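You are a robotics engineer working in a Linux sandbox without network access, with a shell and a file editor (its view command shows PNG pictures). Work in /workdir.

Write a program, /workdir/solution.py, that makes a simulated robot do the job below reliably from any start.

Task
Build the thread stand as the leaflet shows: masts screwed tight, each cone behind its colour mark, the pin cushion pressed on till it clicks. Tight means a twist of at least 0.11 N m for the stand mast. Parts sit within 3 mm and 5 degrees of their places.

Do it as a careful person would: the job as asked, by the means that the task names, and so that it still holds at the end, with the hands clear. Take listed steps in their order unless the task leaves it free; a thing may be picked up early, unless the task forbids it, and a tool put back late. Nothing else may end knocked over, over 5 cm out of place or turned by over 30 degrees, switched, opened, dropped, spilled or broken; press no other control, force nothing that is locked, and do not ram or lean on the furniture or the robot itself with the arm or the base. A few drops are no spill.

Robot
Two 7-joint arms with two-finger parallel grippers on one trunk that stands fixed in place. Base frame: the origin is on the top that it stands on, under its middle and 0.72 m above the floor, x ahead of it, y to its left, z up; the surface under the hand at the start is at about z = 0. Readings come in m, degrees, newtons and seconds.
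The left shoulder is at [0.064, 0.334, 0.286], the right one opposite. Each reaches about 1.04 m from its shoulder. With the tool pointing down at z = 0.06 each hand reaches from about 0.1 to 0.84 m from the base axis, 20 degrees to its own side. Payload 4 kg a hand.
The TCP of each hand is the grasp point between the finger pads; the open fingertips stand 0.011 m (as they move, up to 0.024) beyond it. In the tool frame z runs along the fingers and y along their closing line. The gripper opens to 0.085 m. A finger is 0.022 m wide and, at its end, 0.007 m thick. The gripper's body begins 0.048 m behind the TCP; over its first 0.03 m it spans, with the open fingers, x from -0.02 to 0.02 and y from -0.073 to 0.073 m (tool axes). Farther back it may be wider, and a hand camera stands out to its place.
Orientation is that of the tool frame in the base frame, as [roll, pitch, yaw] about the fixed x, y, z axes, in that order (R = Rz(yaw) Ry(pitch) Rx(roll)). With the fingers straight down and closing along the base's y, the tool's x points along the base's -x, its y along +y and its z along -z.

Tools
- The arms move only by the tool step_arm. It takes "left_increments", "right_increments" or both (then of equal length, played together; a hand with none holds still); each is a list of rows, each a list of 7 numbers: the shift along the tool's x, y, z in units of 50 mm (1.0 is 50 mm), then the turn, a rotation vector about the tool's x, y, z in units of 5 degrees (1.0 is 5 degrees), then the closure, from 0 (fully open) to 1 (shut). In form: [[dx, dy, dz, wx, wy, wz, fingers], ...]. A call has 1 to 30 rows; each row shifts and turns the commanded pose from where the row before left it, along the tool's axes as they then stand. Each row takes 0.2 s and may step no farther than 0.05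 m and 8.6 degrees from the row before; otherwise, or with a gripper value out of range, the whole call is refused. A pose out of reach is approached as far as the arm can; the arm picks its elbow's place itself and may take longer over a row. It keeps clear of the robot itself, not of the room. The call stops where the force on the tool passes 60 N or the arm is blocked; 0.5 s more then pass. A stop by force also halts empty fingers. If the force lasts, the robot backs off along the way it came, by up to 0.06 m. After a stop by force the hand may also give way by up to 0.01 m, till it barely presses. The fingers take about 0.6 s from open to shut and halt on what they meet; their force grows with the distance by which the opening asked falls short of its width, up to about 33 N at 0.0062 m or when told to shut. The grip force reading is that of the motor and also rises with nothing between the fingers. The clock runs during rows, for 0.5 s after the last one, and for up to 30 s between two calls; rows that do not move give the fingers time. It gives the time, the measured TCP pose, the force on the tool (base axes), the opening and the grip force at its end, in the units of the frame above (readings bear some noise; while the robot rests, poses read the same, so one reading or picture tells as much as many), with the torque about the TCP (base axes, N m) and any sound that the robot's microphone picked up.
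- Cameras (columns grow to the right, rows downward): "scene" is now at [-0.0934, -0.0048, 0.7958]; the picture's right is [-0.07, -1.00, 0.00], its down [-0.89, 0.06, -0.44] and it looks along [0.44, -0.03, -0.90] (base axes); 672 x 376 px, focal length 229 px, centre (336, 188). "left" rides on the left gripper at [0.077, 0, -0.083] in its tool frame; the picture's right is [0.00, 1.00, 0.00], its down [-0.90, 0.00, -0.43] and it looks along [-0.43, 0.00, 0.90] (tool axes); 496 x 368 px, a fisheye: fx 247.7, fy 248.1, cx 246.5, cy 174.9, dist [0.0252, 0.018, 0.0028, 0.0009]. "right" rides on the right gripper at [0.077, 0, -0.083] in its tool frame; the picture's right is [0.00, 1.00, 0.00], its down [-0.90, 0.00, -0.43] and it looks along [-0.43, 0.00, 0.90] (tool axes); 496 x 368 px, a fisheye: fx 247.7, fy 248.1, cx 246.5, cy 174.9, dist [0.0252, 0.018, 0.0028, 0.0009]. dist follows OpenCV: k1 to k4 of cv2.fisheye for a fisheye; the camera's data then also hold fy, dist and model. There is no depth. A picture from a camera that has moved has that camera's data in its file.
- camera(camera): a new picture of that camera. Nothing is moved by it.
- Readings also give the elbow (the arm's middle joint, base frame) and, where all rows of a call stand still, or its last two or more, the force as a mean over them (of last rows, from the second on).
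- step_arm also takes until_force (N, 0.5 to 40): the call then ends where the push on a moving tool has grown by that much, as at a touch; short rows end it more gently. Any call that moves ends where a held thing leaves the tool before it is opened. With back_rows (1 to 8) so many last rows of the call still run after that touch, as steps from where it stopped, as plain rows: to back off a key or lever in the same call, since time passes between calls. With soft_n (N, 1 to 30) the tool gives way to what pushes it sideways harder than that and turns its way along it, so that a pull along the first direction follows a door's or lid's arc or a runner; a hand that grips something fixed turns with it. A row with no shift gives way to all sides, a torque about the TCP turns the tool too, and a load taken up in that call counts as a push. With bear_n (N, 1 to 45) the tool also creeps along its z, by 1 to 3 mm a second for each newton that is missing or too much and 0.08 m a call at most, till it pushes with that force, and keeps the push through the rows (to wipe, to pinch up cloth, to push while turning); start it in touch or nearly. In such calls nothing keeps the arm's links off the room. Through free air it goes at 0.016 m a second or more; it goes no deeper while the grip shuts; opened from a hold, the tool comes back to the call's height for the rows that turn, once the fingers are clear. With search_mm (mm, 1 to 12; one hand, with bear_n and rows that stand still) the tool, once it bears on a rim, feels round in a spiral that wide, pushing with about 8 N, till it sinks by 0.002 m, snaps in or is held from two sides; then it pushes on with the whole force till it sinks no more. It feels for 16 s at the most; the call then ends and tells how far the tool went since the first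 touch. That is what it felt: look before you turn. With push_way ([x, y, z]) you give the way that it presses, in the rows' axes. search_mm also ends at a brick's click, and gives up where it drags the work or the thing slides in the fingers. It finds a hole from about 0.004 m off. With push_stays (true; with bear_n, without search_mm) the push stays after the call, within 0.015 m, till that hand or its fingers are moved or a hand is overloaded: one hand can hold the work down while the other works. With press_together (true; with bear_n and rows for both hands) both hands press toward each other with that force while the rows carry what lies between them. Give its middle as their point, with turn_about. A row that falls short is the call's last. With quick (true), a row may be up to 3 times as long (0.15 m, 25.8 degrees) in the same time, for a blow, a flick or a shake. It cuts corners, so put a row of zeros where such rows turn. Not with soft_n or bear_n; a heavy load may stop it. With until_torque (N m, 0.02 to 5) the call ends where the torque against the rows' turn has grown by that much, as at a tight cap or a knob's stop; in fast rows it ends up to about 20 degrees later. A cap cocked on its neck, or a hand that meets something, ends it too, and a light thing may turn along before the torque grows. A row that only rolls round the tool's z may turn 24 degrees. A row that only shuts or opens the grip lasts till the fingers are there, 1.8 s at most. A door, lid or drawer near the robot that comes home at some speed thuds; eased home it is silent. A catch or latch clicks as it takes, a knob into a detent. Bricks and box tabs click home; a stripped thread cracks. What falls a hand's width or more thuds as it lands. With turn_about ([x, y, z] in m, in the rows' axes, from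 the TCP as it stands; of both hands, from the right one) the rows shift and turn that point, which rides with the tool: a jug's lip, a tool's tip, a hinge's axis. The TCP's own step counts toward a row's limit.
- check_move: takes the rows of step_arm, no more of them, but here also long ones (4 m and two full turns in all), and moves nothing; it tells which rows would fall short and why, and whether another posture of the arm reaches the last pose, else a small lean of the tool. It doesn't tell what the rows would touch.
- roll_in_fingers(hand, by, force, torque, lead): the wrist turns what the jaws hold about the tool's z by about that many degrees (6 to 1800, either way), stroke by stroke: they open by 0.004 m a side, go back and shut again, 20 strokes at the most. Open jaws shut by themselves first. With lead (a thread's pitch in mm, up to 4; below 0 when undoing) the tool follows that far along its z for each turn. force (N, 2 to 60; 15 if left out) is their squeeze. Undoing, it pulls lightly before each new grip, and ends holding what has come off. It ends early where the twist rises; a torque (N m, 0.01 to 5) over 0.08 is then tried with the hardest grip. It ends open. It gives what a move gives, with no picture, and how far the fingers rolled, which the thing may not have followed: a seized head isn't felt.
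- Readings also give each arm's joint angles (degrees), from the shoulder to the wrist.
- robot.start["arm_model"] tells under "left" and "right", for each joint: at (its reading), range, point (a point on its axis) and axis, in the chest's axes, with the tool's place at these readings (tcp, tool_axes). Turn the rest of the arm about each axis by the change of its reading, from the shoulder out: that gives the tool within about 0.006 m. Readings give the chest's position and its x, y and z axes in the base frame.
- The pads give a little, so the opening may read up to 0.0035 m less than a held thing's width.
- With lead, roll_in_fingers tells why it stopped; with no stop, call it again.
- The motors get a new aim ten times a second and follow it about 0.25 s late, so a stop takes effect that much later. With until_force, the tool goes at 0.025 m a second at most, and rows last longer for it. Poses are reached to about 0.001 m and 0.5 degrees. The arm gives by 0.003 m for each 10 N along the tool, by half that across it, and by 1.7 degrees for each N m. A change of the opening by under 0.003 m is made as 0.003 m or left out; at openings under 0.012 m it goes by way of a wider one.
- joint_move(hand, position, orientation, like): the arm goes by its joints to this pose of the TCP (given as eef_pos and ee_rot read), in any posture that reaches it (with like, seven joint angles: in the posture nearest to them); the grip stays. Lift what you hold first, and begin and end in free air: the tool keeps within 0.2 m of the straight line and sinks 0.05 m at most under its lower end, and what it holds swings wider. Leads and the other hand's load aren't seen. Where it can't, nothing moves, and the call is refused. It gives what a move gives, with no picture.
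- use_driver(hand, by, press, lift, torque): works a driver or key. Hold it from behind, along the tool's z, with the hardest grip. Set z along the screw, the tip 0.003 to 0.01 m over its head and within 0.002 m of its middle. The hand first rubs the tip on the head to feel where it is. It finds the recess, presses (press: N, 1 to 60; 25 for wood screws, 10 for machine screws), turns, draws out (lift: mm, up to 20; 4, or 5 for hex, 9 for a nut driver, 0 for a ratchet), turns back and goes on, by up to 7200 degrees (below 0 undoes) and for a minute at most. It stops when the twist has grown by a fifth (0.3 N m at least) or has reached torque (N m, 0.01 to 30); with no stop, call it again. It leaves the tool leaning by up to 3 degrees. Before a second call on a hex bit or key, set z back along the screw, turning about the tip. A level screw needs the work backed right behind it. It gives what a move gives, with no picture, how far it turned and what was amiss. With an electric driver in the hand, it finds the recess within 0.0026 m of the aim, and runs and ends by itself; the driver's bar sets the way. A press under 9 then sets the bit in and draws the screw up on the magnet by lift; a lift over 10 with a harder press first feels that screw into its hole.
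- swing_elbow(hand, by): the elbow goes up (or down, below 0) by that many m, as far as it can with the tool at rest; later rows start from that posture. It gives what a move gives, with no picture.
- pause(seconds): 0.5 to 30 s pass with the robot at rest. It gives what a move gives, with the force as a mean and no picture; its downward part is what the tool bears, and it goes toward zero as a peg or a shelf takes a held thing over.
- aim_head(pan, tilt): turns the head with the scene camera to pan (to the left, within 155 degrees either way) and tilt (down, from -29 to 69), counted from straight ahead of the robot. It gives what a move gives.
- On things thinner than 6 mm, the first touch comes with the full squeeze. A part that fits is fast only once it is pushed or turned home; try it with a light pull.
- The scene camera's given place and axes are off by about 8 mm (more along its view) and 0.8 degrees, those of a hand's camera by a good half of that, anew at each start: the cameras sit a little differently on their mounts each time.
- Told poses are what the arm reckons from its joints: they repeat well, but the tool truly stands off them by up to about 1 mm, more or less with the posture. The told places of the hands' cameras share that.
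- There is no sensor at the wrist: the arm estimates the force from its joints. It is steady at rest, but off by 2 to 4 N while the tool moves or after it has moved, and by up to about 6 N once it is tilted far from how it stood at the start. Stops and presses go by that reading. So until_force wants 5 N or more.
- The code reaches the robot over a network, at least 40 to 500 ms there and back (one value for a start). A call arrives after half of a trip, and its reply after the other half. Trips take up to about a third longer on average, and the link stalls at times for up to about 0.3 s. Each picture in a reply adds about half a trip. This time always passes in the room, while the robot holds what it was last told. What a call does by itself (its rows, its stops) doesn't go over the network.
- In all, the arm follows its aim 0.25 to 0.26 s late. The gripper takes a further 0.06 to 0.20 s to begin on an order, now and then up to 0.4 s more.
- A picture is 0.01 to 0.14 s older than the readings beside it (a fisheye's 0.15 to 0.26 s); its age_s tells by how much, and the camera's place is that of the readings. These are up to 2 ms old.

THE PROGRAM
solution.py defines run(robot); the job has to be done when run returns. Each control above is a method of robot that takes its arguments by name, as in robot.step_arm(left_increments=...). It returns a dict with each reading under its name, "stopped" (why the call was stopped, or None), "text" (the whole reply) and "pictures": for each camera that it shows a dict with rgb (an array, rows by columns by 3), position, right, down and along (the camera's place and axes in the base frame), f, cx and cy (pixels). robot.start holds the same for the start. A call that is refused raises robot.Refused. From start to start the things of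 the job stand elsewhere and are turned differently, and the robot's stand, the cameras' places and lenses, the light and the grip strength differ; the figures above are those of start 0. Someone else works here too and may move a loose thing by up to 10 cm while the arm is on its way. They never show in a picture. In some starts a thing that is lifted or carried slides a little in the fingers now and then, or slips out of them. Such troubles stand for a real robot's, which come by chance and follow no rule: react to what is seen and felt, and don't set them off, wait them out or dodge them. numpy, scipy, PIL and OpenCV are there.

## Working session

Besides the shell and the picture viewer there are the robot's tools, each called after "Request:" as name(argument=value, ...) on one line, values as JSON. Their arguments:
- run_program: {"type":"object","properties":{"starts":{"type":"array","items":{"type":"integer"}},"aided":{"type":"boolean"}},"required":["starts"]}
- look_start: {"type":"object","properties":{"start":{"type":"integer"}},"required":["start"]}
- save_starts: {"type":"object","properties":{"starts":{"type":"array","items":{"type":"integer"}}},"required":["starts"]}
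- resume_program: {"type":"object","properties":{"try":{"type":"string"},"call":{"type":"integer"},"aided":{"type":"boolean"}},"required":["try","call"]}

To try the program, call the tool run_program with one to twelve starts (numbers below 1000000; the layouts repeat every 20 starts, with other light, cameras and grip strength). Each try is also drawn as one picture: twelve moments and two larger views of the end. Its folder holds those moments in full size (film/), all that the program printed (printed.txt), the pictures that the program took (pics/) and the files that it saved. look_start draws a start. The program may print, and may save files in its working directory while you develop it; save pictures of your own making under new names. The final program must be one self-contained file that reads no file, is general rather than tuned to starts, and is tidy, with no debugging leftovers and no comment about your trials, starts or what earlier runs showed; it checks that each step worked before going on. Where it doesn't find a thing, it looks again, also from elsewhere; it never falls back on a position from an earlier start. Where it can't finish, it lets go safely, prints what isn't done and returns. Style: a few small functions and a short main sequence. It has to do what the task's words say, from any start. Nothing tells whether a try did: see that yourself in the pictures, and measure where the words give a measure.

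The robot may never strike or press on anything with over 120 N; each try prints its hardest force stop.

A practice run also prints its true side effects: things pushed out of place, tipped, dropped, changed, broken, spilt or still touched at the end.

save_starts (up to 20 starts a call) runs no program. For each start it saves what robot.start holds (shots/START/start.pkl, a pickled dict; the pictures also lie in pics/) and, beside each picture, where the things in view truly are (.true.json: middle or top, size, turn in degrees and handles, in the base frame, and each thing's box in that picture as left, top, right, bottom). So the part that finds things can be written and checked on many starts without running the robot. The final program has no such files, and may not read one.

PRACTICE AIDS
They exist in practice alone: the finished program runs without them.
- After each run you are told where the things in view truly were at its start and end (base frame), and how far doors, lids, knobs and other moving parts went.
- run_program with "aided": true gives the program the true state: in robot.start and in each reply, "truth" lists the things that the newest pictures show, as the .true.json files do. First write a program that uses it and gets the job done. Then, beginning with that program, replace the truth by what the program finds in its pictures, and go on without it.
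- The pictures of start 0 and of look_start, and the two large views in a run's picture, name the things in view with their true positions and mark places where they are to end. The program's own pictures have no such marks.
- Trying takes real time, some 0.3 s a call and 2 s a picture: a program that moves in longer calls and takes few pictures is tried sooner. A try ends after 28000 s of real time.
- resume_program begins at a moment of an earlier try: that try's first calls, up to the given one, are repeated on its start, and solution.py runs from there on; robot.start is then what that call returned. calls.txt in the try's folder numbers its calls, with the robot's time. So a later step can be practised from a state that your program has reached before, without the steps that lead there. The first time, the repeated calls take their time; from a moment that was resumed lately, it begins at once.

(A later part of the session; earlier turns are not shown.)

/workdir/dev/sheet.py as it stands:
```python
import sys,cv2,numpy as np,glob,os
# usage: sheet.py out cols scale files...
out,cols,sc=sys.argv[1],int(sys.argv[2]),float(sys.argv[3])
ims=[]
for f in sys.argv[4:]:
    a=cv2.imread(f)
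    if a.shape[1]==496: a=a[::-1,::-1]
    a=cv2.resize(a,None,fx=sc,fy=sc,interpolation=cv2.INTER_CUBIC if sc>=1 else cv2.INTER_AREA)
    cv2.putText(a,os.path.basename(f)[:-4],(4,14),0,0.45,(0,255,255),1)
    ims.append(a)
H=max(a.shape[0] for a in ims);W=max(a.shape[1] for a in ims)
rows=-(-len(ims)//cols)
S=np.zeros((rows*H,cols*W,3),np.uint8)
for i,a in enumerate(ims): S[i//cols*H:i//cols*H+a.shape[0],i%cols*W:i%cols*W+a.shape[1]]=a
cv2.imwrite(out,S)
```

View /tmp/s.png

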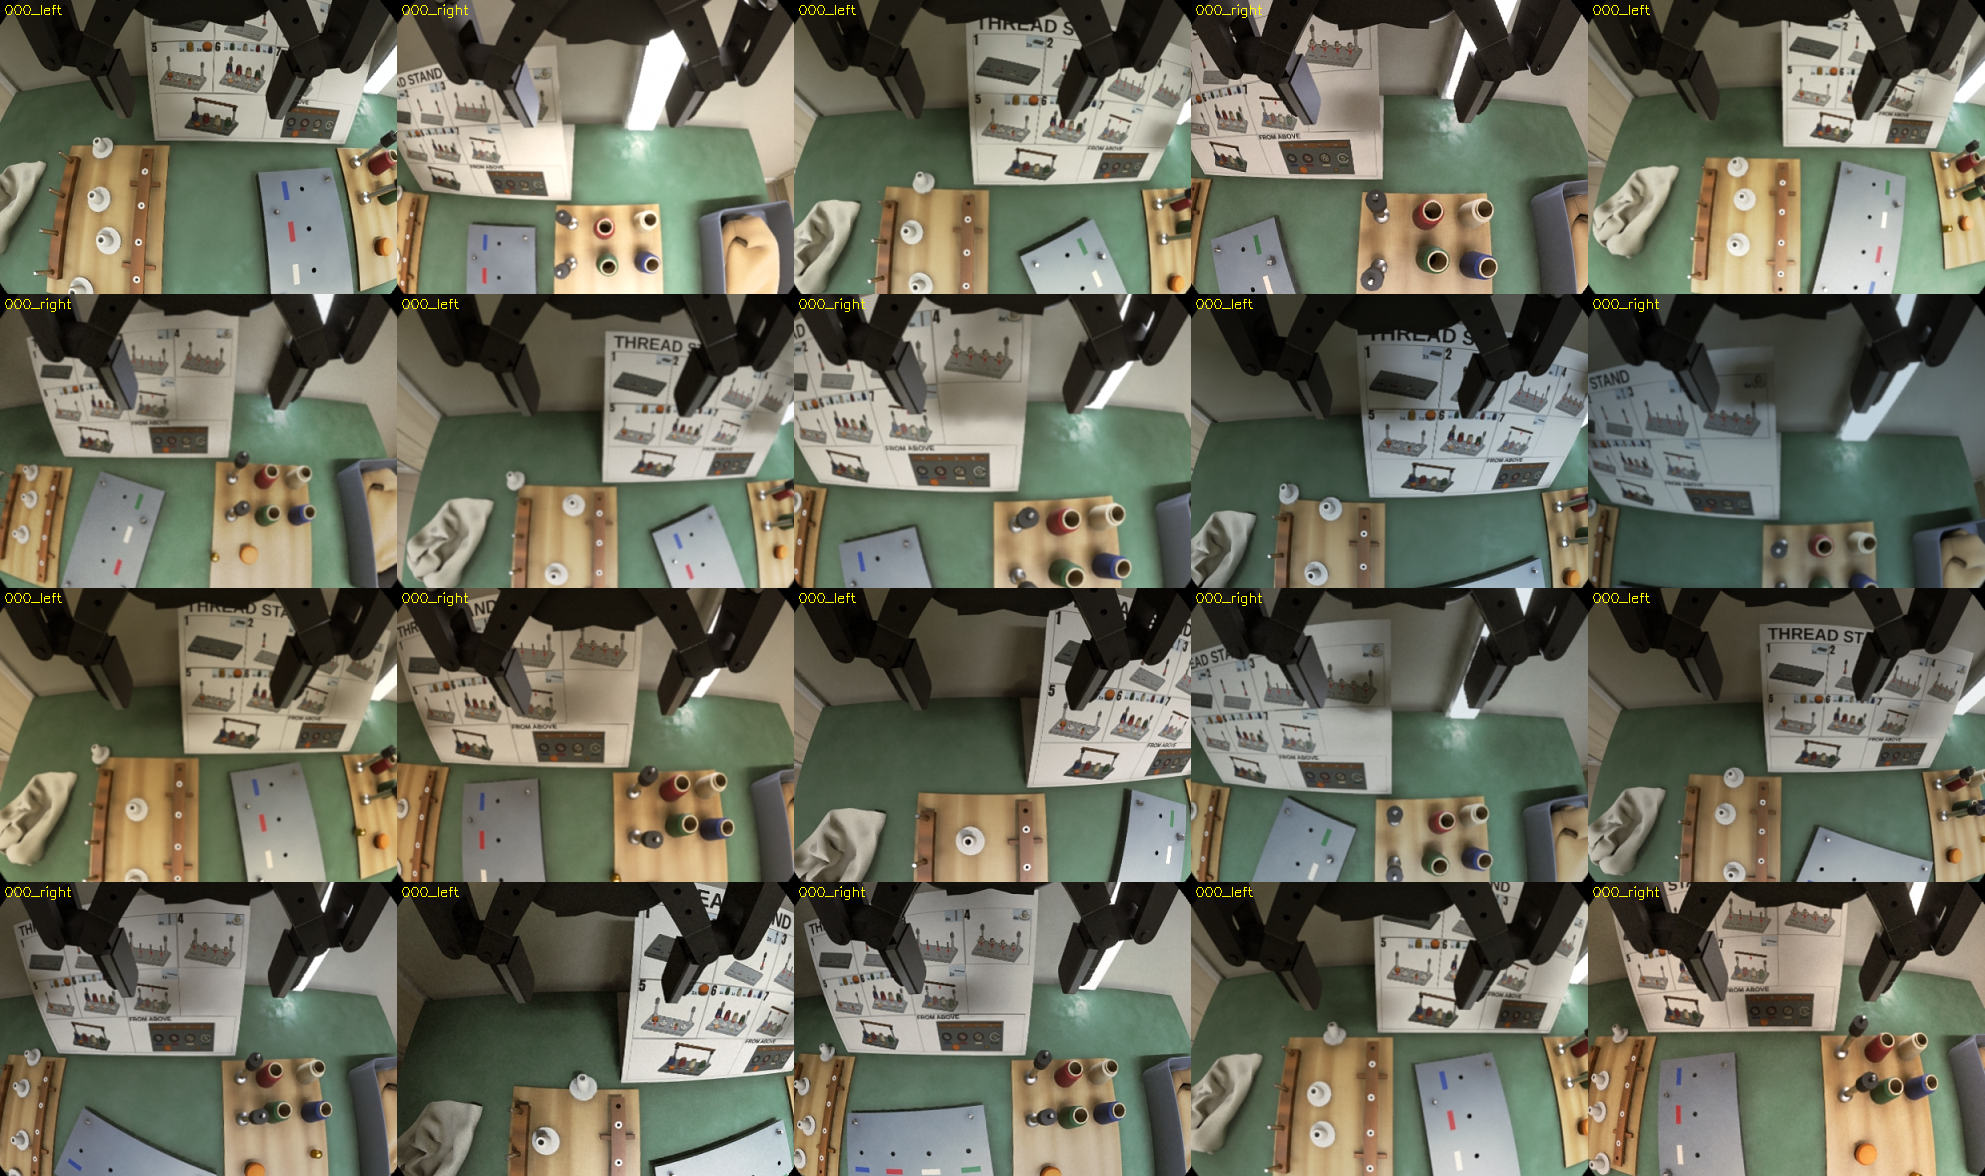

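View /tmp/s2.png

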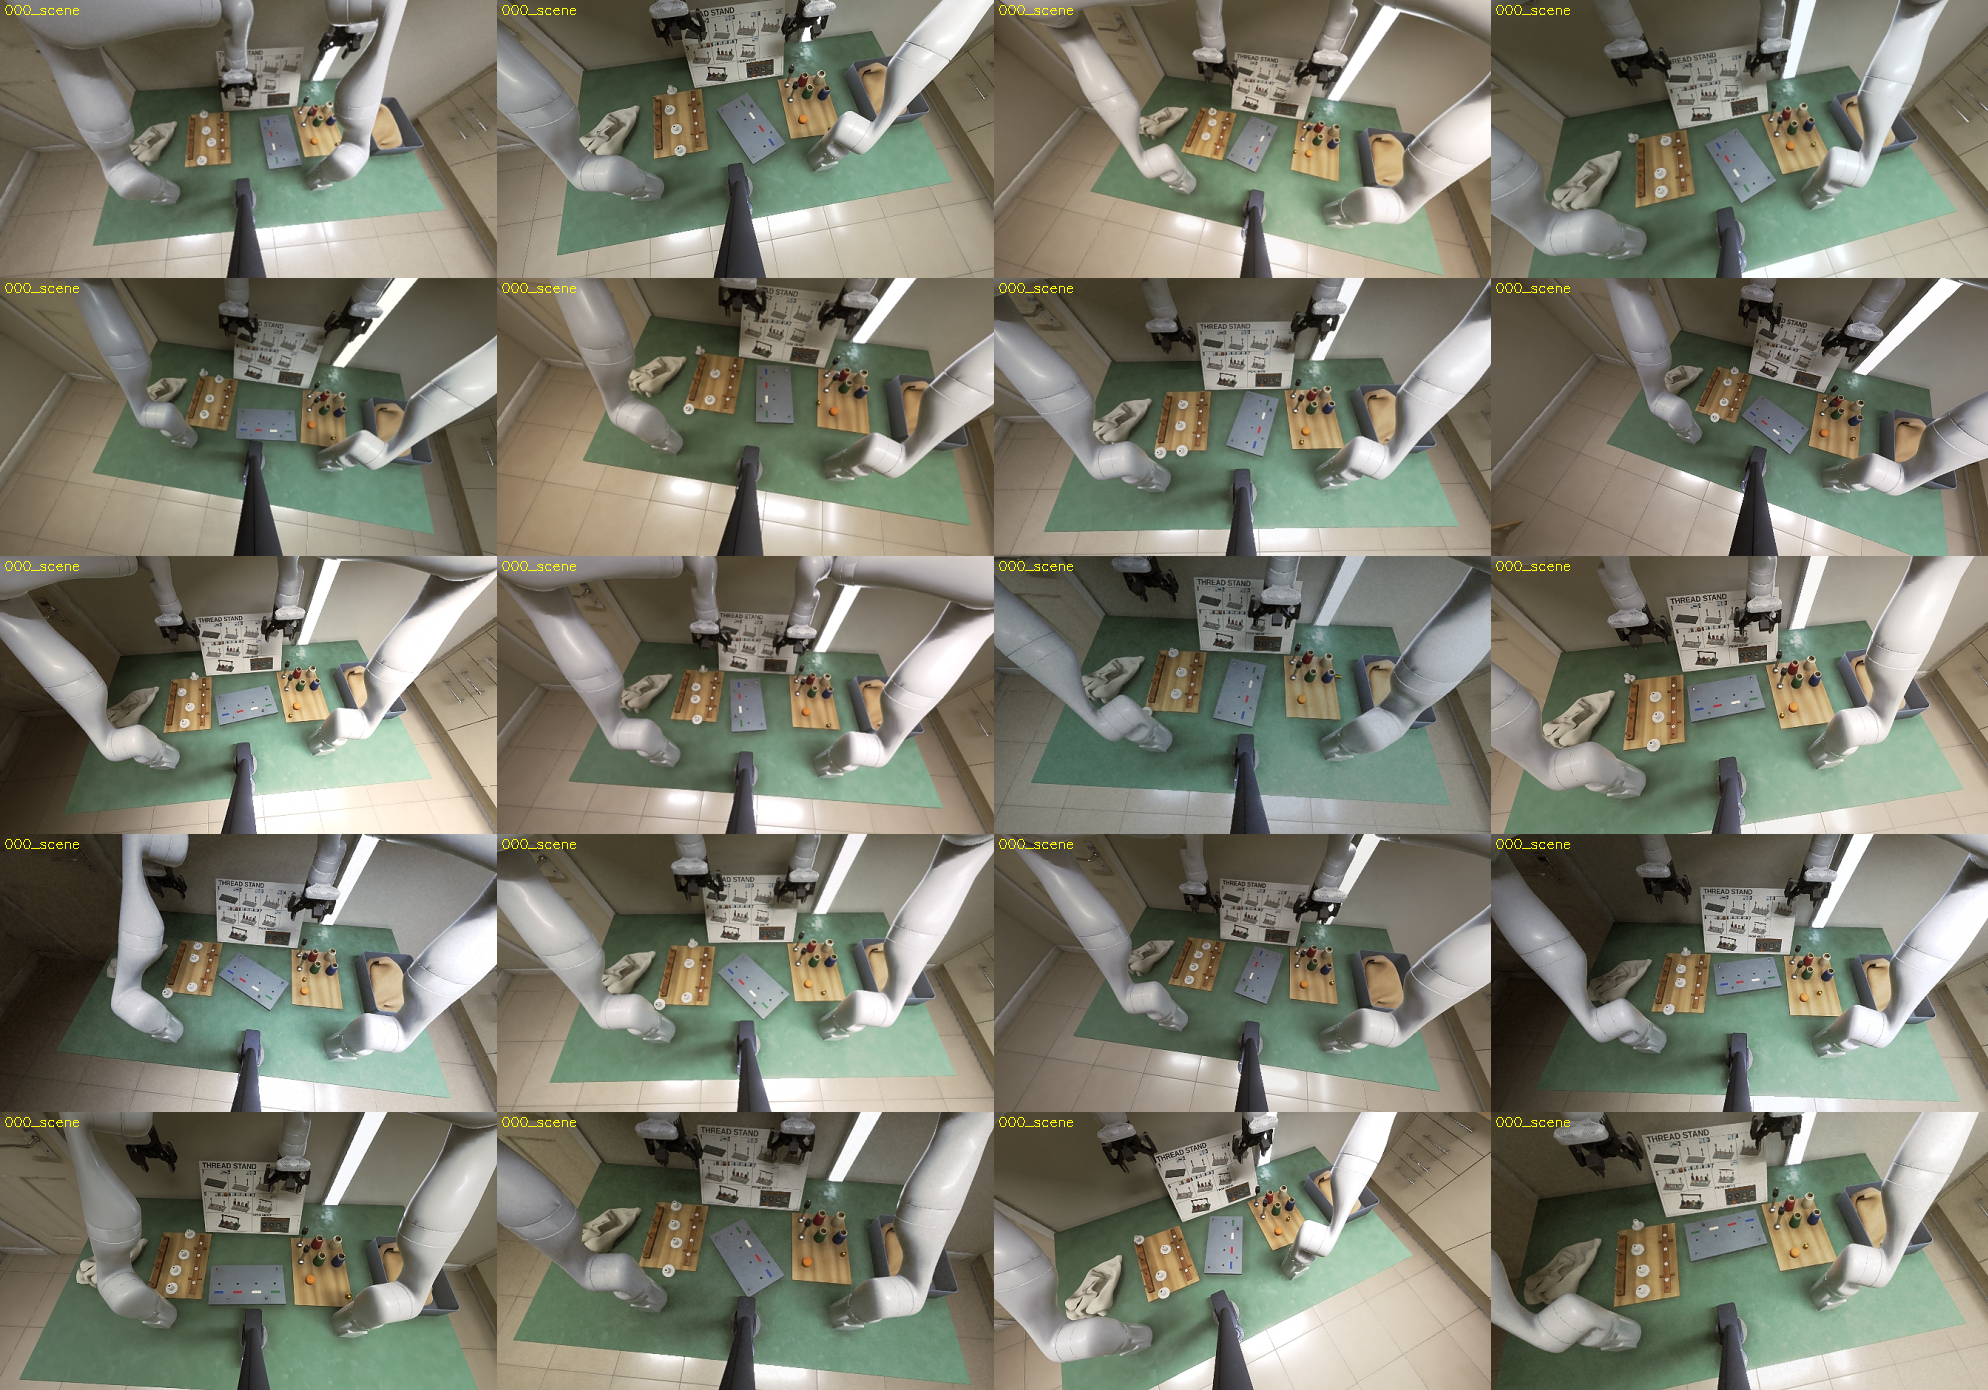

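```bash
mkdir -p /workdir/src && cd /workdir && cat > dev/logwrap.py <<'EOF'


# ---- development wrapper
import pickle as _pickle, time as _time
_run = run
class _Proxy:
    def __init__(s, robot):
        s._r, s.start, s.Refused, s.log, s.n = robot, robot.start, robot.Refused, [('start', {}, robot.start)], 0
    def __getattr__(s, name):
        def call(**k):
            t = _time.time()
            try:
                r = getattr(s._r, name)(**k)
            except s.Refused as e:
                s.log.append((name, k, str(e))); print('   # REFUSED', name, e); raise
            s.n += 1
            s.log.append((name, k, dict(r)))
            h = k.get('hand') or ('left' if 'left_increments' in k else 'right' if 'right_increments' in k else None)
            keys = ('clock', 'left_', 'right_', 'chest', 'head pan', 'stopped', 'left joints', 'right joints')
            extra = [l for l in r['text'].split('\n') if l and not l.startswith(keys)]
            if h and name != 'check_move':
                print('   #%d %s %s t=%s %s %s F%s T%s o=%s g=%s j=%s %s %s %s (%.1fs)' % (s.n, name, h, r.get('clock'), r.get(h + '_eef_pos'), r.get(h + '_ee_rot'), r.get(h + '_ft_force'), r.get(h + '_ft_torque'), r.get(h + '_opening'), r.get(h + '_gripper_force'), [round(j) for j in r.get(h + '_joint angles', [])], {a: (b if 'incr' not in a else len(b)) for a, b in k.items() if a not in ('hand', 'like')}, r['stopped'] or '', extra or '', _time.time() - t))
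            else:
                print('   #%d %s %s %s (%.1fs)' % (s.n, name, k.get('camera', ''), extra if name != 'camera' else '', _time.time() - t))
            return r
        return call
def run(robot):
    p = _Proxy(robot)
    try:
        _run(p)
    finally:
        for _, _, r in p.log:
            if isinstance(r, dict) and r.get('pictures'):
                r['pictures'] = {n: dict(c, rgb=cv2.imencode('.png', np.ascontiguousarray(c['rgb']))[1]) for n, c in r['pictures'].items()}
        _pickle.dump([(a, b, c if isinstance(c, str) else dict(c)) for a, b, c in p.log], open('log.pkl', 'wb'))
EOF
cat > src/survey0.py <<'EOF'
import numpy as np, cv2
from scipy.spatial.transform import Rotation as Rot
UP = np.array([0., 0, 1]); DOWN = np.diag([-1., 1, -1])
UPPER, FORE, WRIST = 0.4208, 0.3143, 0.3095
def turn(axis, deg): return Rot.from_euler(axis, deg, degrees=True).as_matrix()
def spin(v): return Rot.from_rotvec(v).as_matrix()
class Arm:
    def __init__(s, robot, name):
        s.robot, s.name, s.side = robot, name, 1 if name == 'left' else -1
        s.shoulder = np.array([0.064, 0.334 * s.side, 0.286]); s.read(robot.start); s.aim = s.p, s.R; s.grip = 0.
    def read(s, r):
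        s.last = r; s.p = np.array(r[s.name + '_eef_pos']); s.R = turn('xyz', r[s.name + '_ee_rot']); return r
    def joints(s, p, R):
        w = p - WRIST * R[:, 2] - s.shoulder; d = np.linalg.norm(w)
        az = np.arctan2(w[1], w[0])
        j2 = np.arccos(w[2] / d) - np.arccos(np.clip((UPPER**2 + d*d - FORE**2) / (2*UPPER*d), -1, 1))
        j4 = np.arccos(np.clip((d*d - UPPER**2 - FORE**2) / (2*UPPER*FORE), -1, 1))
        M = Rot.from_euler('ZY', [az, j2 + j4]).as_matrix().T @ R
        j5, j6, j7 = np.arctan2(M[1, 2], M[0, 2]), np.arccos(M[2, 2]), np.arctan2(-M[2, 1], M[2, 0])
        return np.degrees([-s.side * az, j2, 0, j4, s.side * j5, j6, s.side * j7]), d
    def split(s, p, R):
        z = -R[:, 2]; ax = np.cross(UP, z); n = np.linalg.norm(ax)
        tilt = ax / max(n, 1e-9) * np.arctan2(n, z[2])
        Y = spin(-tilt) @ R @ DOWN; w = p - WRIST * R[:, 2] - s.shoulder; az = np.arctan2(w[1], w[0])
        return np.r_[p, tilt, (np.arctan2(Y[1, 0], Y[0, 0]) - az) % (2*np.pi) + az]
    def follow(s, poses, **k):
        rows = []; p, R = s.aim
        for q, S in poses:
            rows.append([*map(float, R.T @ (q - p) / 0.05), *map(float, Rot.from_matrix(R.T @ S).as_rotvec(degrees=True) / 5), s.grip]); p, R = q, S
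        for i in range(0, len(rows), 30): s.read(s.robot.step_arm(**{s.name + '_increments': rows[i:i+30]}, **k))
        s.aim = p, R
        j = s.joints(p, R)[0]
        print('      err', np.round((s.p - p) * 1e3, 1), np.round(Rot.from_matrix(s.R @ R.T).as_rotvec(degrees=True), 2), 'ideal', j.round(), 'elbow off', np.round(np.array(s.last[s.name + '_elbow']) - s.shoulder - turn('ZY', [-s.side * j[0], j[1]])[:, 2] * UPPER, 3))
        if np.linalg.norm(s.p - p) > 0.004: s.aim = s.p, s.R
    def go(s, p, R):
        a, b = s.split(*s.aim), s.split(p, R)
        n = int(max(np.linalg.norm((b - a)[:3]) / 0.045, np.linalg.norm((b - a)[3:]) / 0.14)) + 1
        s.follow([(x[:3], spin(x[3:6]) @ spin(x[6] * UP) @ DOWN) for x in np.linspace(a, b, n + 1)[1:]])
    def jump(s, p, R):
        s.read(s.robot.joint_move(hand=s.name, position=[float(x) for x in p], orientation=[float(x) for x in Rot.from_matrix(R).as_euler('xyz', degrees=True)], like=[float(x) for x in s.joints(p, R)[0]]))
        s.aim = p, R; print('      like', s.joints(p, R)[0].round())
    def look(s, at, yaw, z, off=0.0):
        R = turn('z', yaw) @ DOWN
        s.go(np.array([*at, z]) - off * R[:, 0], R); s.robot.camera(camera=s.name)
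def run(robot):
    arms = [Arm(robot, n) for n in ('left', 'right')]
    base = [t for t in robot.start['truth'] if t['name'] == 'thread stand base'][0]
    o = np.array(base['centre'][:2])
    park = lambda a: (np.array([0.33, 0.46 * a.side, 0.33]), turn('z', 135 * a.side) @ DOWN)
    for a in arms: a.jump(*park(a))
    robot.aim_head(pan=0, tilt=64); robot.camera(camera='scene')
    for a in arms:
        s = a.side
        a.robot.camera(camera=a.name)
        a.look((0.42, 0.38 * s), 180 * s, 0.28)
        a.look((0.28, 0.30 * s), 180 * s, 0.28)
        a.look((0.26, 0.30 * s), 90 * s, 0.26)
        a.look((0.42, 0.30 * s), 90 * s, 0.26)
        a.look((0.33, 0.14 * s), 45 * s, 0.28)
        for yaw, z in ((0, 0.22), (70, 0.12), (140, 0.2), (210, 0.12)):
            try: a.look(o, yaw * s, z if z > 0.15 else 0.19)
            except robot.Refused as e: print(e)
        a.go(*park(a))
        a.read(robot.swing_elbow(hand=a.name, by=0.2))
EOF
cat src/survey0.py dev/logwrap.py > solution.py
```

```text
(no output)
```

Request:
run_program(starts=[0,4], aided=true)

```text
start 0: the program ran to its end; ended at 91 s after 46 calls; force stops 0; side effects: none; picture: runs/009_start0/film.png
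truly, at the start (base frame, m): thread stand base middle [0.275, -0.197, 0.018], turned -177.0 degrees; spindle middle [0.22, 0.245, 0.038], turned 90.0 degrees; cone holder middle [0.198, 0.189, 0.024], turned 165.0 degrees; twist cone middle [0.355, -0.49, 0.041], turned 90.0 degrees; spindle middle [0.29, 0.245, 0.038], turned 90.0 degrees; cone holder middle [0.292, 0.144, 0.024], turned -9.0 degrees; twist cone middle [0.425, -0.41, 0.041], turned 162.0 degrees; spindle middle [0.36, 0.245, 0.038], turned 90.0 degrees; cone holder middle [0.363, 0.172, 0.024], turned 90.0 degrees; twist cone middle [0.435, -0.49, 0.041], turned 90.0 degrees; spindle middle [0.43, 0.245, 0.038], turned 90.0 degrees; cone holder middle [0.466, 0.186, 0.024], turned -131.0 degrees; twist cone middle [0.355, -0.415, 0.041], turned 90.0 degrees; thread guide bar middle [0.325, 0.087, 0.019], turned 0.0 degrees; thimble middle [0.225, -0.487, 0.02], turned 14.0 degrees; stand mast middle [0.435, -0.345, 0.077], turned 90.0 degrees
truly, at the end (base frame, m): thread stand base middle [0.275, -0.197, 0.018], turned -177.0 degrees; cone holder middle [0.198, 0.189, 0.024], turned 165.0 degrees; twist cone middle [0.355, -0.49, 0.041], turned 90.0 degrees; cone holder middle [0.292, 0.144, 0.024], turned -9.0 degrees; twist cone middle [0.425, -0.41, 0.041], turned 162.0 degrees; cone holder middle [0.363, 0.172, 0.024], turned 90.0 degrees; twist cone middle [0.435, -0.49, 0.041], turned 90.0 degrees; cone holder middle [0.466, 0.186, 0.024], turned -131.0 degrees; twist cone middle [0.355, -0.415, 0.041], turned 90.0 degrees; thread guide bar middle [0.325, 0.087, 0.019], turned 0.0 degrees; thimble middle [0.225, -0.487, 0.02], turned 14.0 degrees; stand mast middle [0.435, -0.345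, 0.077], turned 90.0 degrees; stand mast middle [0.355, -0.345, 0.077], turned 90.0 degrees; pin cushion middle [0.25, -0.375, 0.023], turned 90.0 degrees; pressing cloth middle [0.294, 0.451, 0.024], its own corners [[0.284, 0.43, 0.017], [0.22, 0.555, 0.011], [0.257, 0.538, 0.03], [0.432, 0.348, 0.001]], 28% lying open; cone board middle [0.325, -0.42, 0.01], turned -90.0 degrees
 g=0.1 j=[17, 10, 14, 105, -3, 66, 89] {'right_increments': 4}   (1.8s)
      err [-0.6 -0.1  0.7] [ 0.2 -0.  -0.1] ideal [  5.  10.   0. 105.  -0.  65.  85.] elbow off [-0.003  0.013 -0.001]
   #34 camera right  (0.8s)
   #35 step_arm right t=70.3 [0.329, -0.1395, 0.28] [179.9, 0.0, 134.9] F[0.2, 0.8, 0.0] T[-0.43, -0.15, -0.1] o=0.0852 g=0.1 j=[32, 5, -3, 106, 0, 68, 100] {'right_increments': 6}   (1.6s)
      err [-1.   0.5  0. ] [ 0.07 -0.07 -0.1 ] ideal [ 36.   5.   0. 107.  -0.  68.  99.] elbow off [ 0.    -0.003 -0.   ]
   #36 camera right  (0.9s)
   #37 step_arm right t=73.2 [0.274, -0.1971, 0.2199] [-179.9, -0.1, 180.0] F[0.9, 0.6, -1.5] T[-0.36, 0.0, -0.17] o=0.0852 g=0.0 j=[28, -1, -3, 125, 0, 56, 148] {'right_increments': 6}   (1.6s)
      err [-1.  -0.1 -0.1] [-0.1  0.1  0. ] ideal [ 33.  -1.   0. 125.  -0.  56. 147.] elbow off [-0.  0.  0.]
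   #38 camera right  (0.8s)
   #39 step_arm right t=76.9 [0.2746, -0.197, 0.19] [179.9, -0.1, 109.9] F[-0.1, 0.9, -0.6] T[-0.41, -0.21, 0.06] o=0.0852 g=0.1 j=[28, 2, -4, 129, 0, 49, 78] {'right_increments': 9}   (2.2s)
      err [-0.4  0.   0. ] [ 0.13 -0.06 -0.1 ] ideal [ 33.   2.   0. 129.  -0.  49.  77.] elbow off [-0.001 -0.001 -0.001]
   #40 camera right  (0.9s)
   #41 step_arm right t=80.2 [0.2744, -0.1969, 0.1999] [-179.9, -0.1, 39.7] F[-0.4, -0.6, 0.1] T[-0.13, -0.13, -0.2] o=0.0852 g=0.0 j=[29, 1, -2, 128, 0, 51, 8] {'right_increments': 9}   (2.0s)
      err [-0.6  0.1 -0.1] [ 0.14 -0.01 -0.3 ] ideal [ 33.   1.   0. 128.  -0.  51.   7.] elbow off [-0.001 -0.001  0.   ]
   #42 camera right  (0.9s)
   #43 step_arm right t=83.5 [0.2742, -0.197, 0.19] [-179.8, 0.0, -30.3] F[0.8, 1.1, 2.2] T[-0.33, 0.15, -0.13] o=0.0852 g=0.1 j=[30, 2, -2, 129, 0, 49, -62] {'right_increments': 9}   (2.1s)
      err [-0.8  0.   0. ] [ 0.17 -0.1  -0.3 ] ideal [ 33.   2.   0. 129.  -0.  49. -63.] elbow off [-0.002 -0.001 -0.001]
   #44 camera right  (0.9s)
   #45 step_arm right t=87.9 [0.3298, -0.4599, 0.3304] [-180.0, -0.3, 45.0] F[0.2, -0.3, 1.0] T[-0.28, 0.07, -0.15] o=0.0852 g=0.1 j=[64, -17, 73, 105, 16, 80, 51] {'right_increments': 10}   (2.8s)
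      err [-0.2  0.1  0.4] [ 0.21 -0.21 -0.  ] ideal [-25.  -2.   0. 104.  -0.  78.  70.] elbow off [-0.033 -0.108 -0.016]
   #46 swing_elbow right t=90.7 [0.3298, -0.4599, 0.3303] [-179.9, -0.3, 44.9] F[0.6, -0.3, 0.3] T[-0.22, -0.08, 0.02] o=0.0852 g=0.1 j=[13, -3, 38, 104, 1, 78, 70] {'by': 0.2}  ['right hand out of reach, approached as far as the arm can: row 1'] (1.9s)

start 4: the program ran to its end; ended at 85 s after 46 calls; force stops 0; side effects: none; picture: runs/009_start4/film.png
truly, at the start (base frame, m): thread stand base middle [0.188, -0.035, 0.018], turned -83.0 degrees; spindle middle [0.17, 0.345, 0.038], turned 90.0 degrees; cone holder middle [0.19, 0.281, 0.024], turned -171.0 degrees; twist cone middle [0.305, -0.39, 0.041], turned 90.0 degrees; spindle middle [0.24, 0.345, 0.038], turned 90.0 degrees; cone holder middle [0.438, 0.351, 0.021], turned 86.0 degrees; twist cone middle [0.385, -0.315, 0.041], turned 90.0 degrees; spindle middle [0.31, 0.345, 0.038], turned 90.0 degrees; cone holder middle [0.283, 0.277, 0.024], turned 3.0 degrees; twist cone middle [0.385, -0.39, 0.041], turned 90.0 degrees; spindle middle [0.38, 0.345, 0.038], turned 90.0 degrees; cone holder middle [0.41, 0.255, 0.024], turned 32.0 degrees; twist cone middle [0.305, -0.315, 0.041], turned 90.0 degrees; thread guide bar middle [0.275, 0.187, 0.019], turned 0.0 degrees; thimble middle [0.17, -0.363, 0.02], turned 125.0 degrees; stand mast middle [0.385, -0.245, 0.077], turned 90.0 degrees
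truly, at the end (base frame, m): thread stand base middle [0.188, -0.035, 0.018], turned -83.0 degrees; spindle middle [0.17, 0.345, 0.038], turned 90.0 degrees; cone holder middle [0.19, 0.281, 0.024], turned -171.0 degrees; twist cone middle [0.305, -0.39, 0.041], turned 90.0 degrees; spindle middle [0.24, 0.345, 0.038], turned 90.0 degrees; cone holder middle [0.438, 0.351, 0.021], turned 86.0 degrees; twist cone middle [0.385, -0.315, 0.041], turned 90.0 degrees; cone holder middle [0.283, 0.277, 0.024], turned 3.0 degrees; twist cone middle [0.385, -0.39, 0.041], turned 90.0 degrees; cone holder middle [0.41, 0.255, 0.024], turned 32.0 degrees; twist cone middle [0.305, -0.315, 0.041], turned 90.0 degrees; thread guide bar middle [0.275, 0.187, 0.019], turned 0.0 degrees; thimble middle [0.17, -0.363, 0.02], turned 125.0 degrees; stand mast middle [0.385, -0.245, 0.077], turned 90.0 degrees; stand mast middle [0.305, -0.245, 0.077], turned 90.0 degrees; pin cushion middle [0.219, -0.257, 0.023], turned 52.0 degrees
104, 1, 65, 84] {'right_increments': 4}   (1.7s)
      err [-0.4  0.1 -0.2] [-0.1 -0.2 -0.2] ideal [  5.  10.   0. 105.  -0.  65.  85.] elbow off [-0.001 -0.006 -0.001]
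   #34 camera right  (0.8s)
   #35 step_arm right t=63.8 [0.3287, -0.1397, 0.2799] [179.9, 0.1, 135.1] F[-0.5, -1.9, 0.1] T[0.23, -0.13, -0.11] o=0.0851 g=0.0 j=[17, 6, -20, 106, 2, 68, 97] {'right_increments': 6}   (1.7s)
      err [-1.3  0.3 -0.1] [ 0.   -0.14  0.1 ] ideal [ 36.   5.   0. 107.  -0.  68.  99.] elbow off [ 0.006 -0.012 -0.   ]
   #36 camera right  (0.9s)
   #37 step_arm right t=66.9 [0.1869, -0.0356, 0.2195] [179.9, 0.0, 179.9] F[-1.3, -1.0, 0.1] T[0.05, -0.28, -0.13] o=0.0851 g=0.0 j=[35, 11, -36, 115, 8, 57, 105] {'right_increments': 6}   (1.8s)
      err [-1.1 -0.6 -0.5] [ 0.1 -0.  -0.1] ideal [ 67.   8.   0. 115.  -0.  57. 113.] elbow off [ 0.038 -0.015 -0.002]
   #38 camera right  (0.8s)
   #39 step_arm right t=70.4 [0.1878, -0.0352, 0.1902] [179.8, 0.0, 109.9] F[-1.6, -0.7, 0.4] T[-0.01, -0.27, -0.06] o=0.0851 g=0.1 j=[46, 12, -24, 118, 7, 51, 36] {'right_increments': 9}   (1.8s)
      err [-0.2 -0.2  0.2] [ 0.07 -0.19 -0.1 ] ideal [ 67.  11.   0. 118.   0.  51.  43.] elbow off [ 0.03  -0.013 -0.001]
   #40 camera right  (0.8s)
   #41 step_arm right t=73.8 [0.1877, -0.035, 0.1998] [-180.0, -0.1, 39.9] F[-0.6, -1.8, 0.3] T[0.26, -0.04, -0.05] o=0.0851 g=0.0 j=[54, 10, -14, 117, 3, 52, -30] {'right_increments': 9}   (2.0s)
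      err [-0.3  0.  -0.2] [ 0.06 -0.08 -0.1 ] ideal [ 67.  10.   0. 117.  -0.  53. -27.] elbow off [ 0.016 -0.006 -0.   ]
   #42 camera right  (0.8s)
   #43 step_arm right t=77.2 [0.1878, -0.0354, 0.1902] [-179.9, 0.0, -30.2] F[-1.2, -1.3, -0.8] T[0.15, -0.23, 0.0] o=0.0851 g=0.0 j=[63, 11, -4, 119, 1, 50, -98] {'right_increments': 9}   (1.9s)
      err [-0.2 -0.4  0.2] [ 0.09 -0.05 -0.2 ] ideal [ 67.  11.   0. 118.  -0.  51. -97.] elbow off [ 0.006 -0.004 -0.   ]
   #44 camera right  (1.0s)
   #45 step_arm right t=82.1 [0.3305, -0.4594, 0.3305] [180.0, 0.0, 44.9] F[-1.7, -2.0, -0.5] T[0.19, -0.31, -0.14] o=0.0851 g=0.1 j=[82, -35, 67, 105, 32, 90, 26] {'right_increments': 11}   (3.2s)
      err [0.5 0.6 0.5] [-0.  -0.  -0.1] ideal [-25.  -2.   0. 104.  -0.  78.  70.] elbow off [-0.019 -0.237 -0.073]
   #46 swing_elbow right t=84.4 [0.3302, -0.4599, 0.3302] [180.0, 0.0, 44.8] F[-0.2, -1.0, 0.3] T[-0.01, 0.0, -0.06] o=0.0851 g=0.1 j=[59, -12, 73, 105, 12, 79, 56] {'by': 0.2}  ['right hand out of reach, approached as far as the arm can: row 1'] (1.6s)
```

```bash
cd /workdir; ls runs/009_start4; cut -c1-260 runs/009_start4/printed.txt | grep -v camera | sed 's/F\[.*g=[0-9.]* //' | head -60
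```

```text
calls.txt
film
film.png
log.pkl
pics
printed.txt
solution.py
   #1 joint_move left t=4.3 [0.3297, 0.4604, 0.3303] [179.9, 0.1, -45.0] j=[-32, -1, -6, 103, 0, 78, 71] {'position': [0.33, 0.46, 0.33], 'orientation': [180.0, 0.0, -45.000000000000014]}   (2.6s)
      like [-25.  -2.   0. 104.   0.  78.  70.]
   #2 joint_move right t=8.8 [0.3295, -0.4603, 0.3297] [-180.0, 0.0, 45.0] j=[-32, -1, -6, 103, 0, 78, 71] {'position': [0.33, -0.46, 0.33], 'orientation': [180.0, 0.0, 45.000000000000014]}   (3.0s)
      like [-25.  -2.   0. 104.  -0.  78.  70.]
   #3 aim_head  [] (1.1s)
   #6 step_arm left t=13.9 [0.4203, 0.3792, 0.28] [180.0, 0.2, 0.1] j=[-18, 10, -12, 101, 2, 70, 5] {'left_increments': 6}   (1.5s)
      err [ 0.3 -0.8  0. ] [-0.   0.2  0.1] ideal [ -7.   9.   0. 102.   0.  69.   7.] elbow off [-0.001  0.016 -0.002]
   #8 step_arm left t=16.4 [0.2795, 0.3004, 0.2803] [-179.9, 0.1, 0.1] j=[-13, -10, -17, 120, -3, 70, -2] {'left_increments': 4}   (1.4s)
      err [-0.5  0.4  0.3] [0.1 0.1 0.1] ideal [  9. -10.   0. 121.  -0.  69.  -9.] elbow off [-0.003 -0.027  0.   ]
   #10 step_arm left t=20.4 [0.2601, 0.3, 0.2593] [-179.8, 0.0, -90.4] j=[2, -12, -5, 126, -1, 66, 84] {'left_increments': 12}   (2.2s)
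      err [ 0.1  0.  -0.7] [-0.  -0.2 -0.4] ideal [ 10. -12.   0. 126.   0.  66.  80.] elbow off [-0.002 -0.01   0.   ]
   #12 step_arm left t=22.9 [0.4205, 0.3009, 0.2598] [179.9, 0.0, -90.1] j=[2, 10, -3, 104, 0, 66, 85] {'left_increments': 4}   (1.3s)
      err [ 0.5  0.9 -0.2] [ 0.   0.1 -0.1] ideal [  5.  10.   0. 105.   0.  65.  85.] elbow off [ 0.001  0.006 -0.001]
   #14 step_arm left t=25.7 [0.3296, 0.1399, 0.2792] [-179.8, 0.1, -135.0] j=[17, 6, -19, 106, 2, 68, 97] {'left_increments': 6}   (1.6s)
      err [-0.4 -0.1 -0.8] [-0.07 -0.21 -0.  ] ideal [ 36.   5.   0. 107.   0.  68.  99.] elbow off [ 0.007  0.011 -0.   ]
   #16 step_arm left t=29.2 [0.1883, -0.0343, 0.2194] [-180.0, 0.1, -179.8] j=[43, 20, -36, 104, 14, 60, 96] {'left_increments': 6}   (2.1s)
      err [ 0.3  0.7 -0.6] [ 0.  -0.1  0.2] ideal [ 71.  16.   0. 104.  -0.  59. 109.] elbow off [ 0.065  0.018 -0.007]
   #18 step_arm left t=32.7 [0.1885, -0.0342, 0.1899] [179.8, 0.1, -110.2] j=[55, 20, -20, 107, 8, 54, 31] {'left_increments': 9}   (2.2s)
      err [ 0.5  0.8 -0.1] [ 0.16  0.15 -0.2 ] ideal [ 71.  19.   0. 107.   0.  54.  39.] elbow off [ 0.04   0.011 -0.002]
   #20 step_arm left t=36.9 [0.1877, -0.0347, 0.1993] [179.7, 0.1, -40.0] j=[65, 18, -6, 107, 2, 55, -33] {'left_increments': 9}   (2.6s)
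      err [-0.3  0.3 -0.7] [-0.17  0.27  0.  ] ideal [ 71.  18.   0. 106.   0.  56. -31.] elbow off [0.013 0.005 0.001]
   #22 step_arm left t=40.3 [0.1879, -0.0346, 0.1895] [179.8, 0.1, 30.3] j=[76, 18, 7, 108, -3, 54, -98] {'left_increments': 9}   (2.0s)
      err [-0.1  0.4 -0.5] [-0.22 -0.01  0.3 ] ideal [  71.   19.    0.  107.    0.   54. -101.] elbow off [-0.01  -0.003  0.001]
   #24 step_arm left t=45.2 [0.3301, 0.4594, 0.3308] [180.0, -0.1, -44.9] j=[78, -31, 69, 105, 29, 88, 31] {'left_increments': 12}   (3.0s)
      err [ 0.1 -0.6  0.8] [-0.07 -0.07  0.1 ] ideal [-25.  -2.   0. 104.   0.  78.  70.] elbow off [-0.027  0.212 -0.059]
   #25 swing_elbow left t=47.6 [0.3302, 0.4594, 0.3307] [180.0, -0.1, -44.9] j=[50, -8, 69, 105, 8, 78, 62] {'by': 0.2}  ['left hand out of reach, approached as far as the arm can: row 1'] (1.8s)
   #27 step_arm right t=50.5 [0.4203, -0.3793, 0.2801] [179.9, 0.0, 0.1] j=[-18, 10, -12, 101, 2, 69, 6] {'right_increments': 6}   (1.7s)
      err [0.3 0.7 0.1] [-0.1 -0.   0.1] ideal [ -7.   9.   0. 102.   0.  69.   7.] elbow off [-0.002 -0.015 -0.002]
   #29 step_arm right t=53.7 [0.2812, -0.3001, 0.2799] [-180.0, 0.1, 0.0] j=[-13, -10, -17, 120, -3, 70, -2] {'right_increments': 4}   (1.9s)
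      err [ 1.2 -0.1 -0.1] [0.  0.1 0. ] ideal [  9. -10.   0. 121.  -0.  69.  -9.] elbow off [-0.001  0.027  0.   ]
   #31 step_arm right t=57.7 [0.2605, -0.3, 0.2601] [179.8, 0.1, 90.1] j=[2, -12, -5, 126, -1, 66, 84] {'right_increments': 12}   (2.3s)
      err [0.5 0.  0.1] [-0.1 -0.2  0.1] ideal [ 10. -12.   0. 126.   0.  66.  80.] elbow off [-0.002  0.011  0.001]
   #33 step_arm right t=60.9 [0.4196, -0.2999, 0.2598] [179.8, 0.1, 89.8] j=[2, 10, -3, 104, 1, 65, 84] {'right_increments': 4}   (1.7s)
      err [-0.4  0.1 -0.2] [-0.1 -0.2 -0.2] ideal [  5.  10.   0. 105.  -0.  65.  85.] elbow off [-0.001 -0.006 -0.001]
   #35 step_arm right t=63.8 [0.3287, -0.1397, 0.2799] [179.9, 0.1, 135.1] j=[17, 6, -20, 106, 2, 68, 97] {'right_increments': 6}   (1.7s)
      err [-1.3  0.3 -0.1] [ 0.   -0.14  0.1 ] ideal [ 36.   5.   0. 107.  -0.  68.  99.] elbow off [ 0.006 -0.012 -0.   ]
   #37 step_arm right t=66.9 [0.1869, -0.0356, 0.2195] [179.9, 0.0, 179.9] j=[35, 11, -36, 115, 8, 57, 105] {'right_increments': 6}   (1.8s)
      err [-1.1 -0.6 -0.5] [ 0.1 -0.  -0.1] ideal [ 67.   8.   0. 115.  -0.  57. 113.] elbow off [ 0.038 -0.015 -0.002]
   #39 step_arm right t=70.4 [0.1878, -0.0352, 0.1902] [179.8, 0.0, 109.9] j=[46, 12, -24, 118, 7, 51, 36] {'right_increments': 9}   (1.8s)
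      err [-0.2 -0.2  0.2] [ 0.07 -0.19 -0.1 ] ideal [ 67.  11.   0. 118.   0.  51.  43.] elbow off [ 0.03  -0.013 -0.001]
   #41 step_arm right t=73.8 [0.1877, -0.035, 0.1998] [-180.0, -0.1, 39.9] j=[54, 10, -14, 117, 3, 52, -30] {'right_increments': 9}   (2.0s)
      err [-0.3  0.  -0.2] [ 0.06 -0.08 -0.1 ] ideal [ 67.  10.   0. 117.  -0.  53. -27.] elbow off [ 0.016 -0.006 -0.   ]
   #43 step_arm right t=77.2 [0.1878, -0.0354, 0.1902] [-179.9, 0.0, -30.2] j=[63, 11, -4, 119, 1, 50, -98] {'right_increments': 9}   (1.9s)
      err [-0.2 -0.4  0.2] [ 0.09 -0.05 -0.2 ] ideal [ 67.  11.   0. 118.  -0.  51. -97.] elbow off [ 0.006 -0.004 -0.   ]
   #45 step_arm right t=82.1 [0.3305, -0.4594, 0.3305] [180.0, 0.0, 44.9] j=[82, -35, 67, 105, 32, 90, 26] {'right_increments': 11}   (3.2s)
      err [0.5 0.6 0.5] [-0.  -0.  -0.1] ideal [-25.  -2.   0. 104.  -0.  78.  70.] elbow off [-0.019 -0.237 -0.073]
   #46 swing_elbow right t=84.4 [0.3302, -0.4599, 0.3302] [180.0, 0.0, 44.8] j=[59, -12, 73, 105, 12, 79, 56] {'by': 0.2}  ['right hand out of reach, approached as far as the arm can: row 1'] (1.6s)
```

```bash
cd /workdir; python3 dev/sheet.py /tmp/s.png 5 0.8 $(ls runs/009_start4/pics/*_{left,right}.png | grep -v 000_)
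```

```text
(no output)
```

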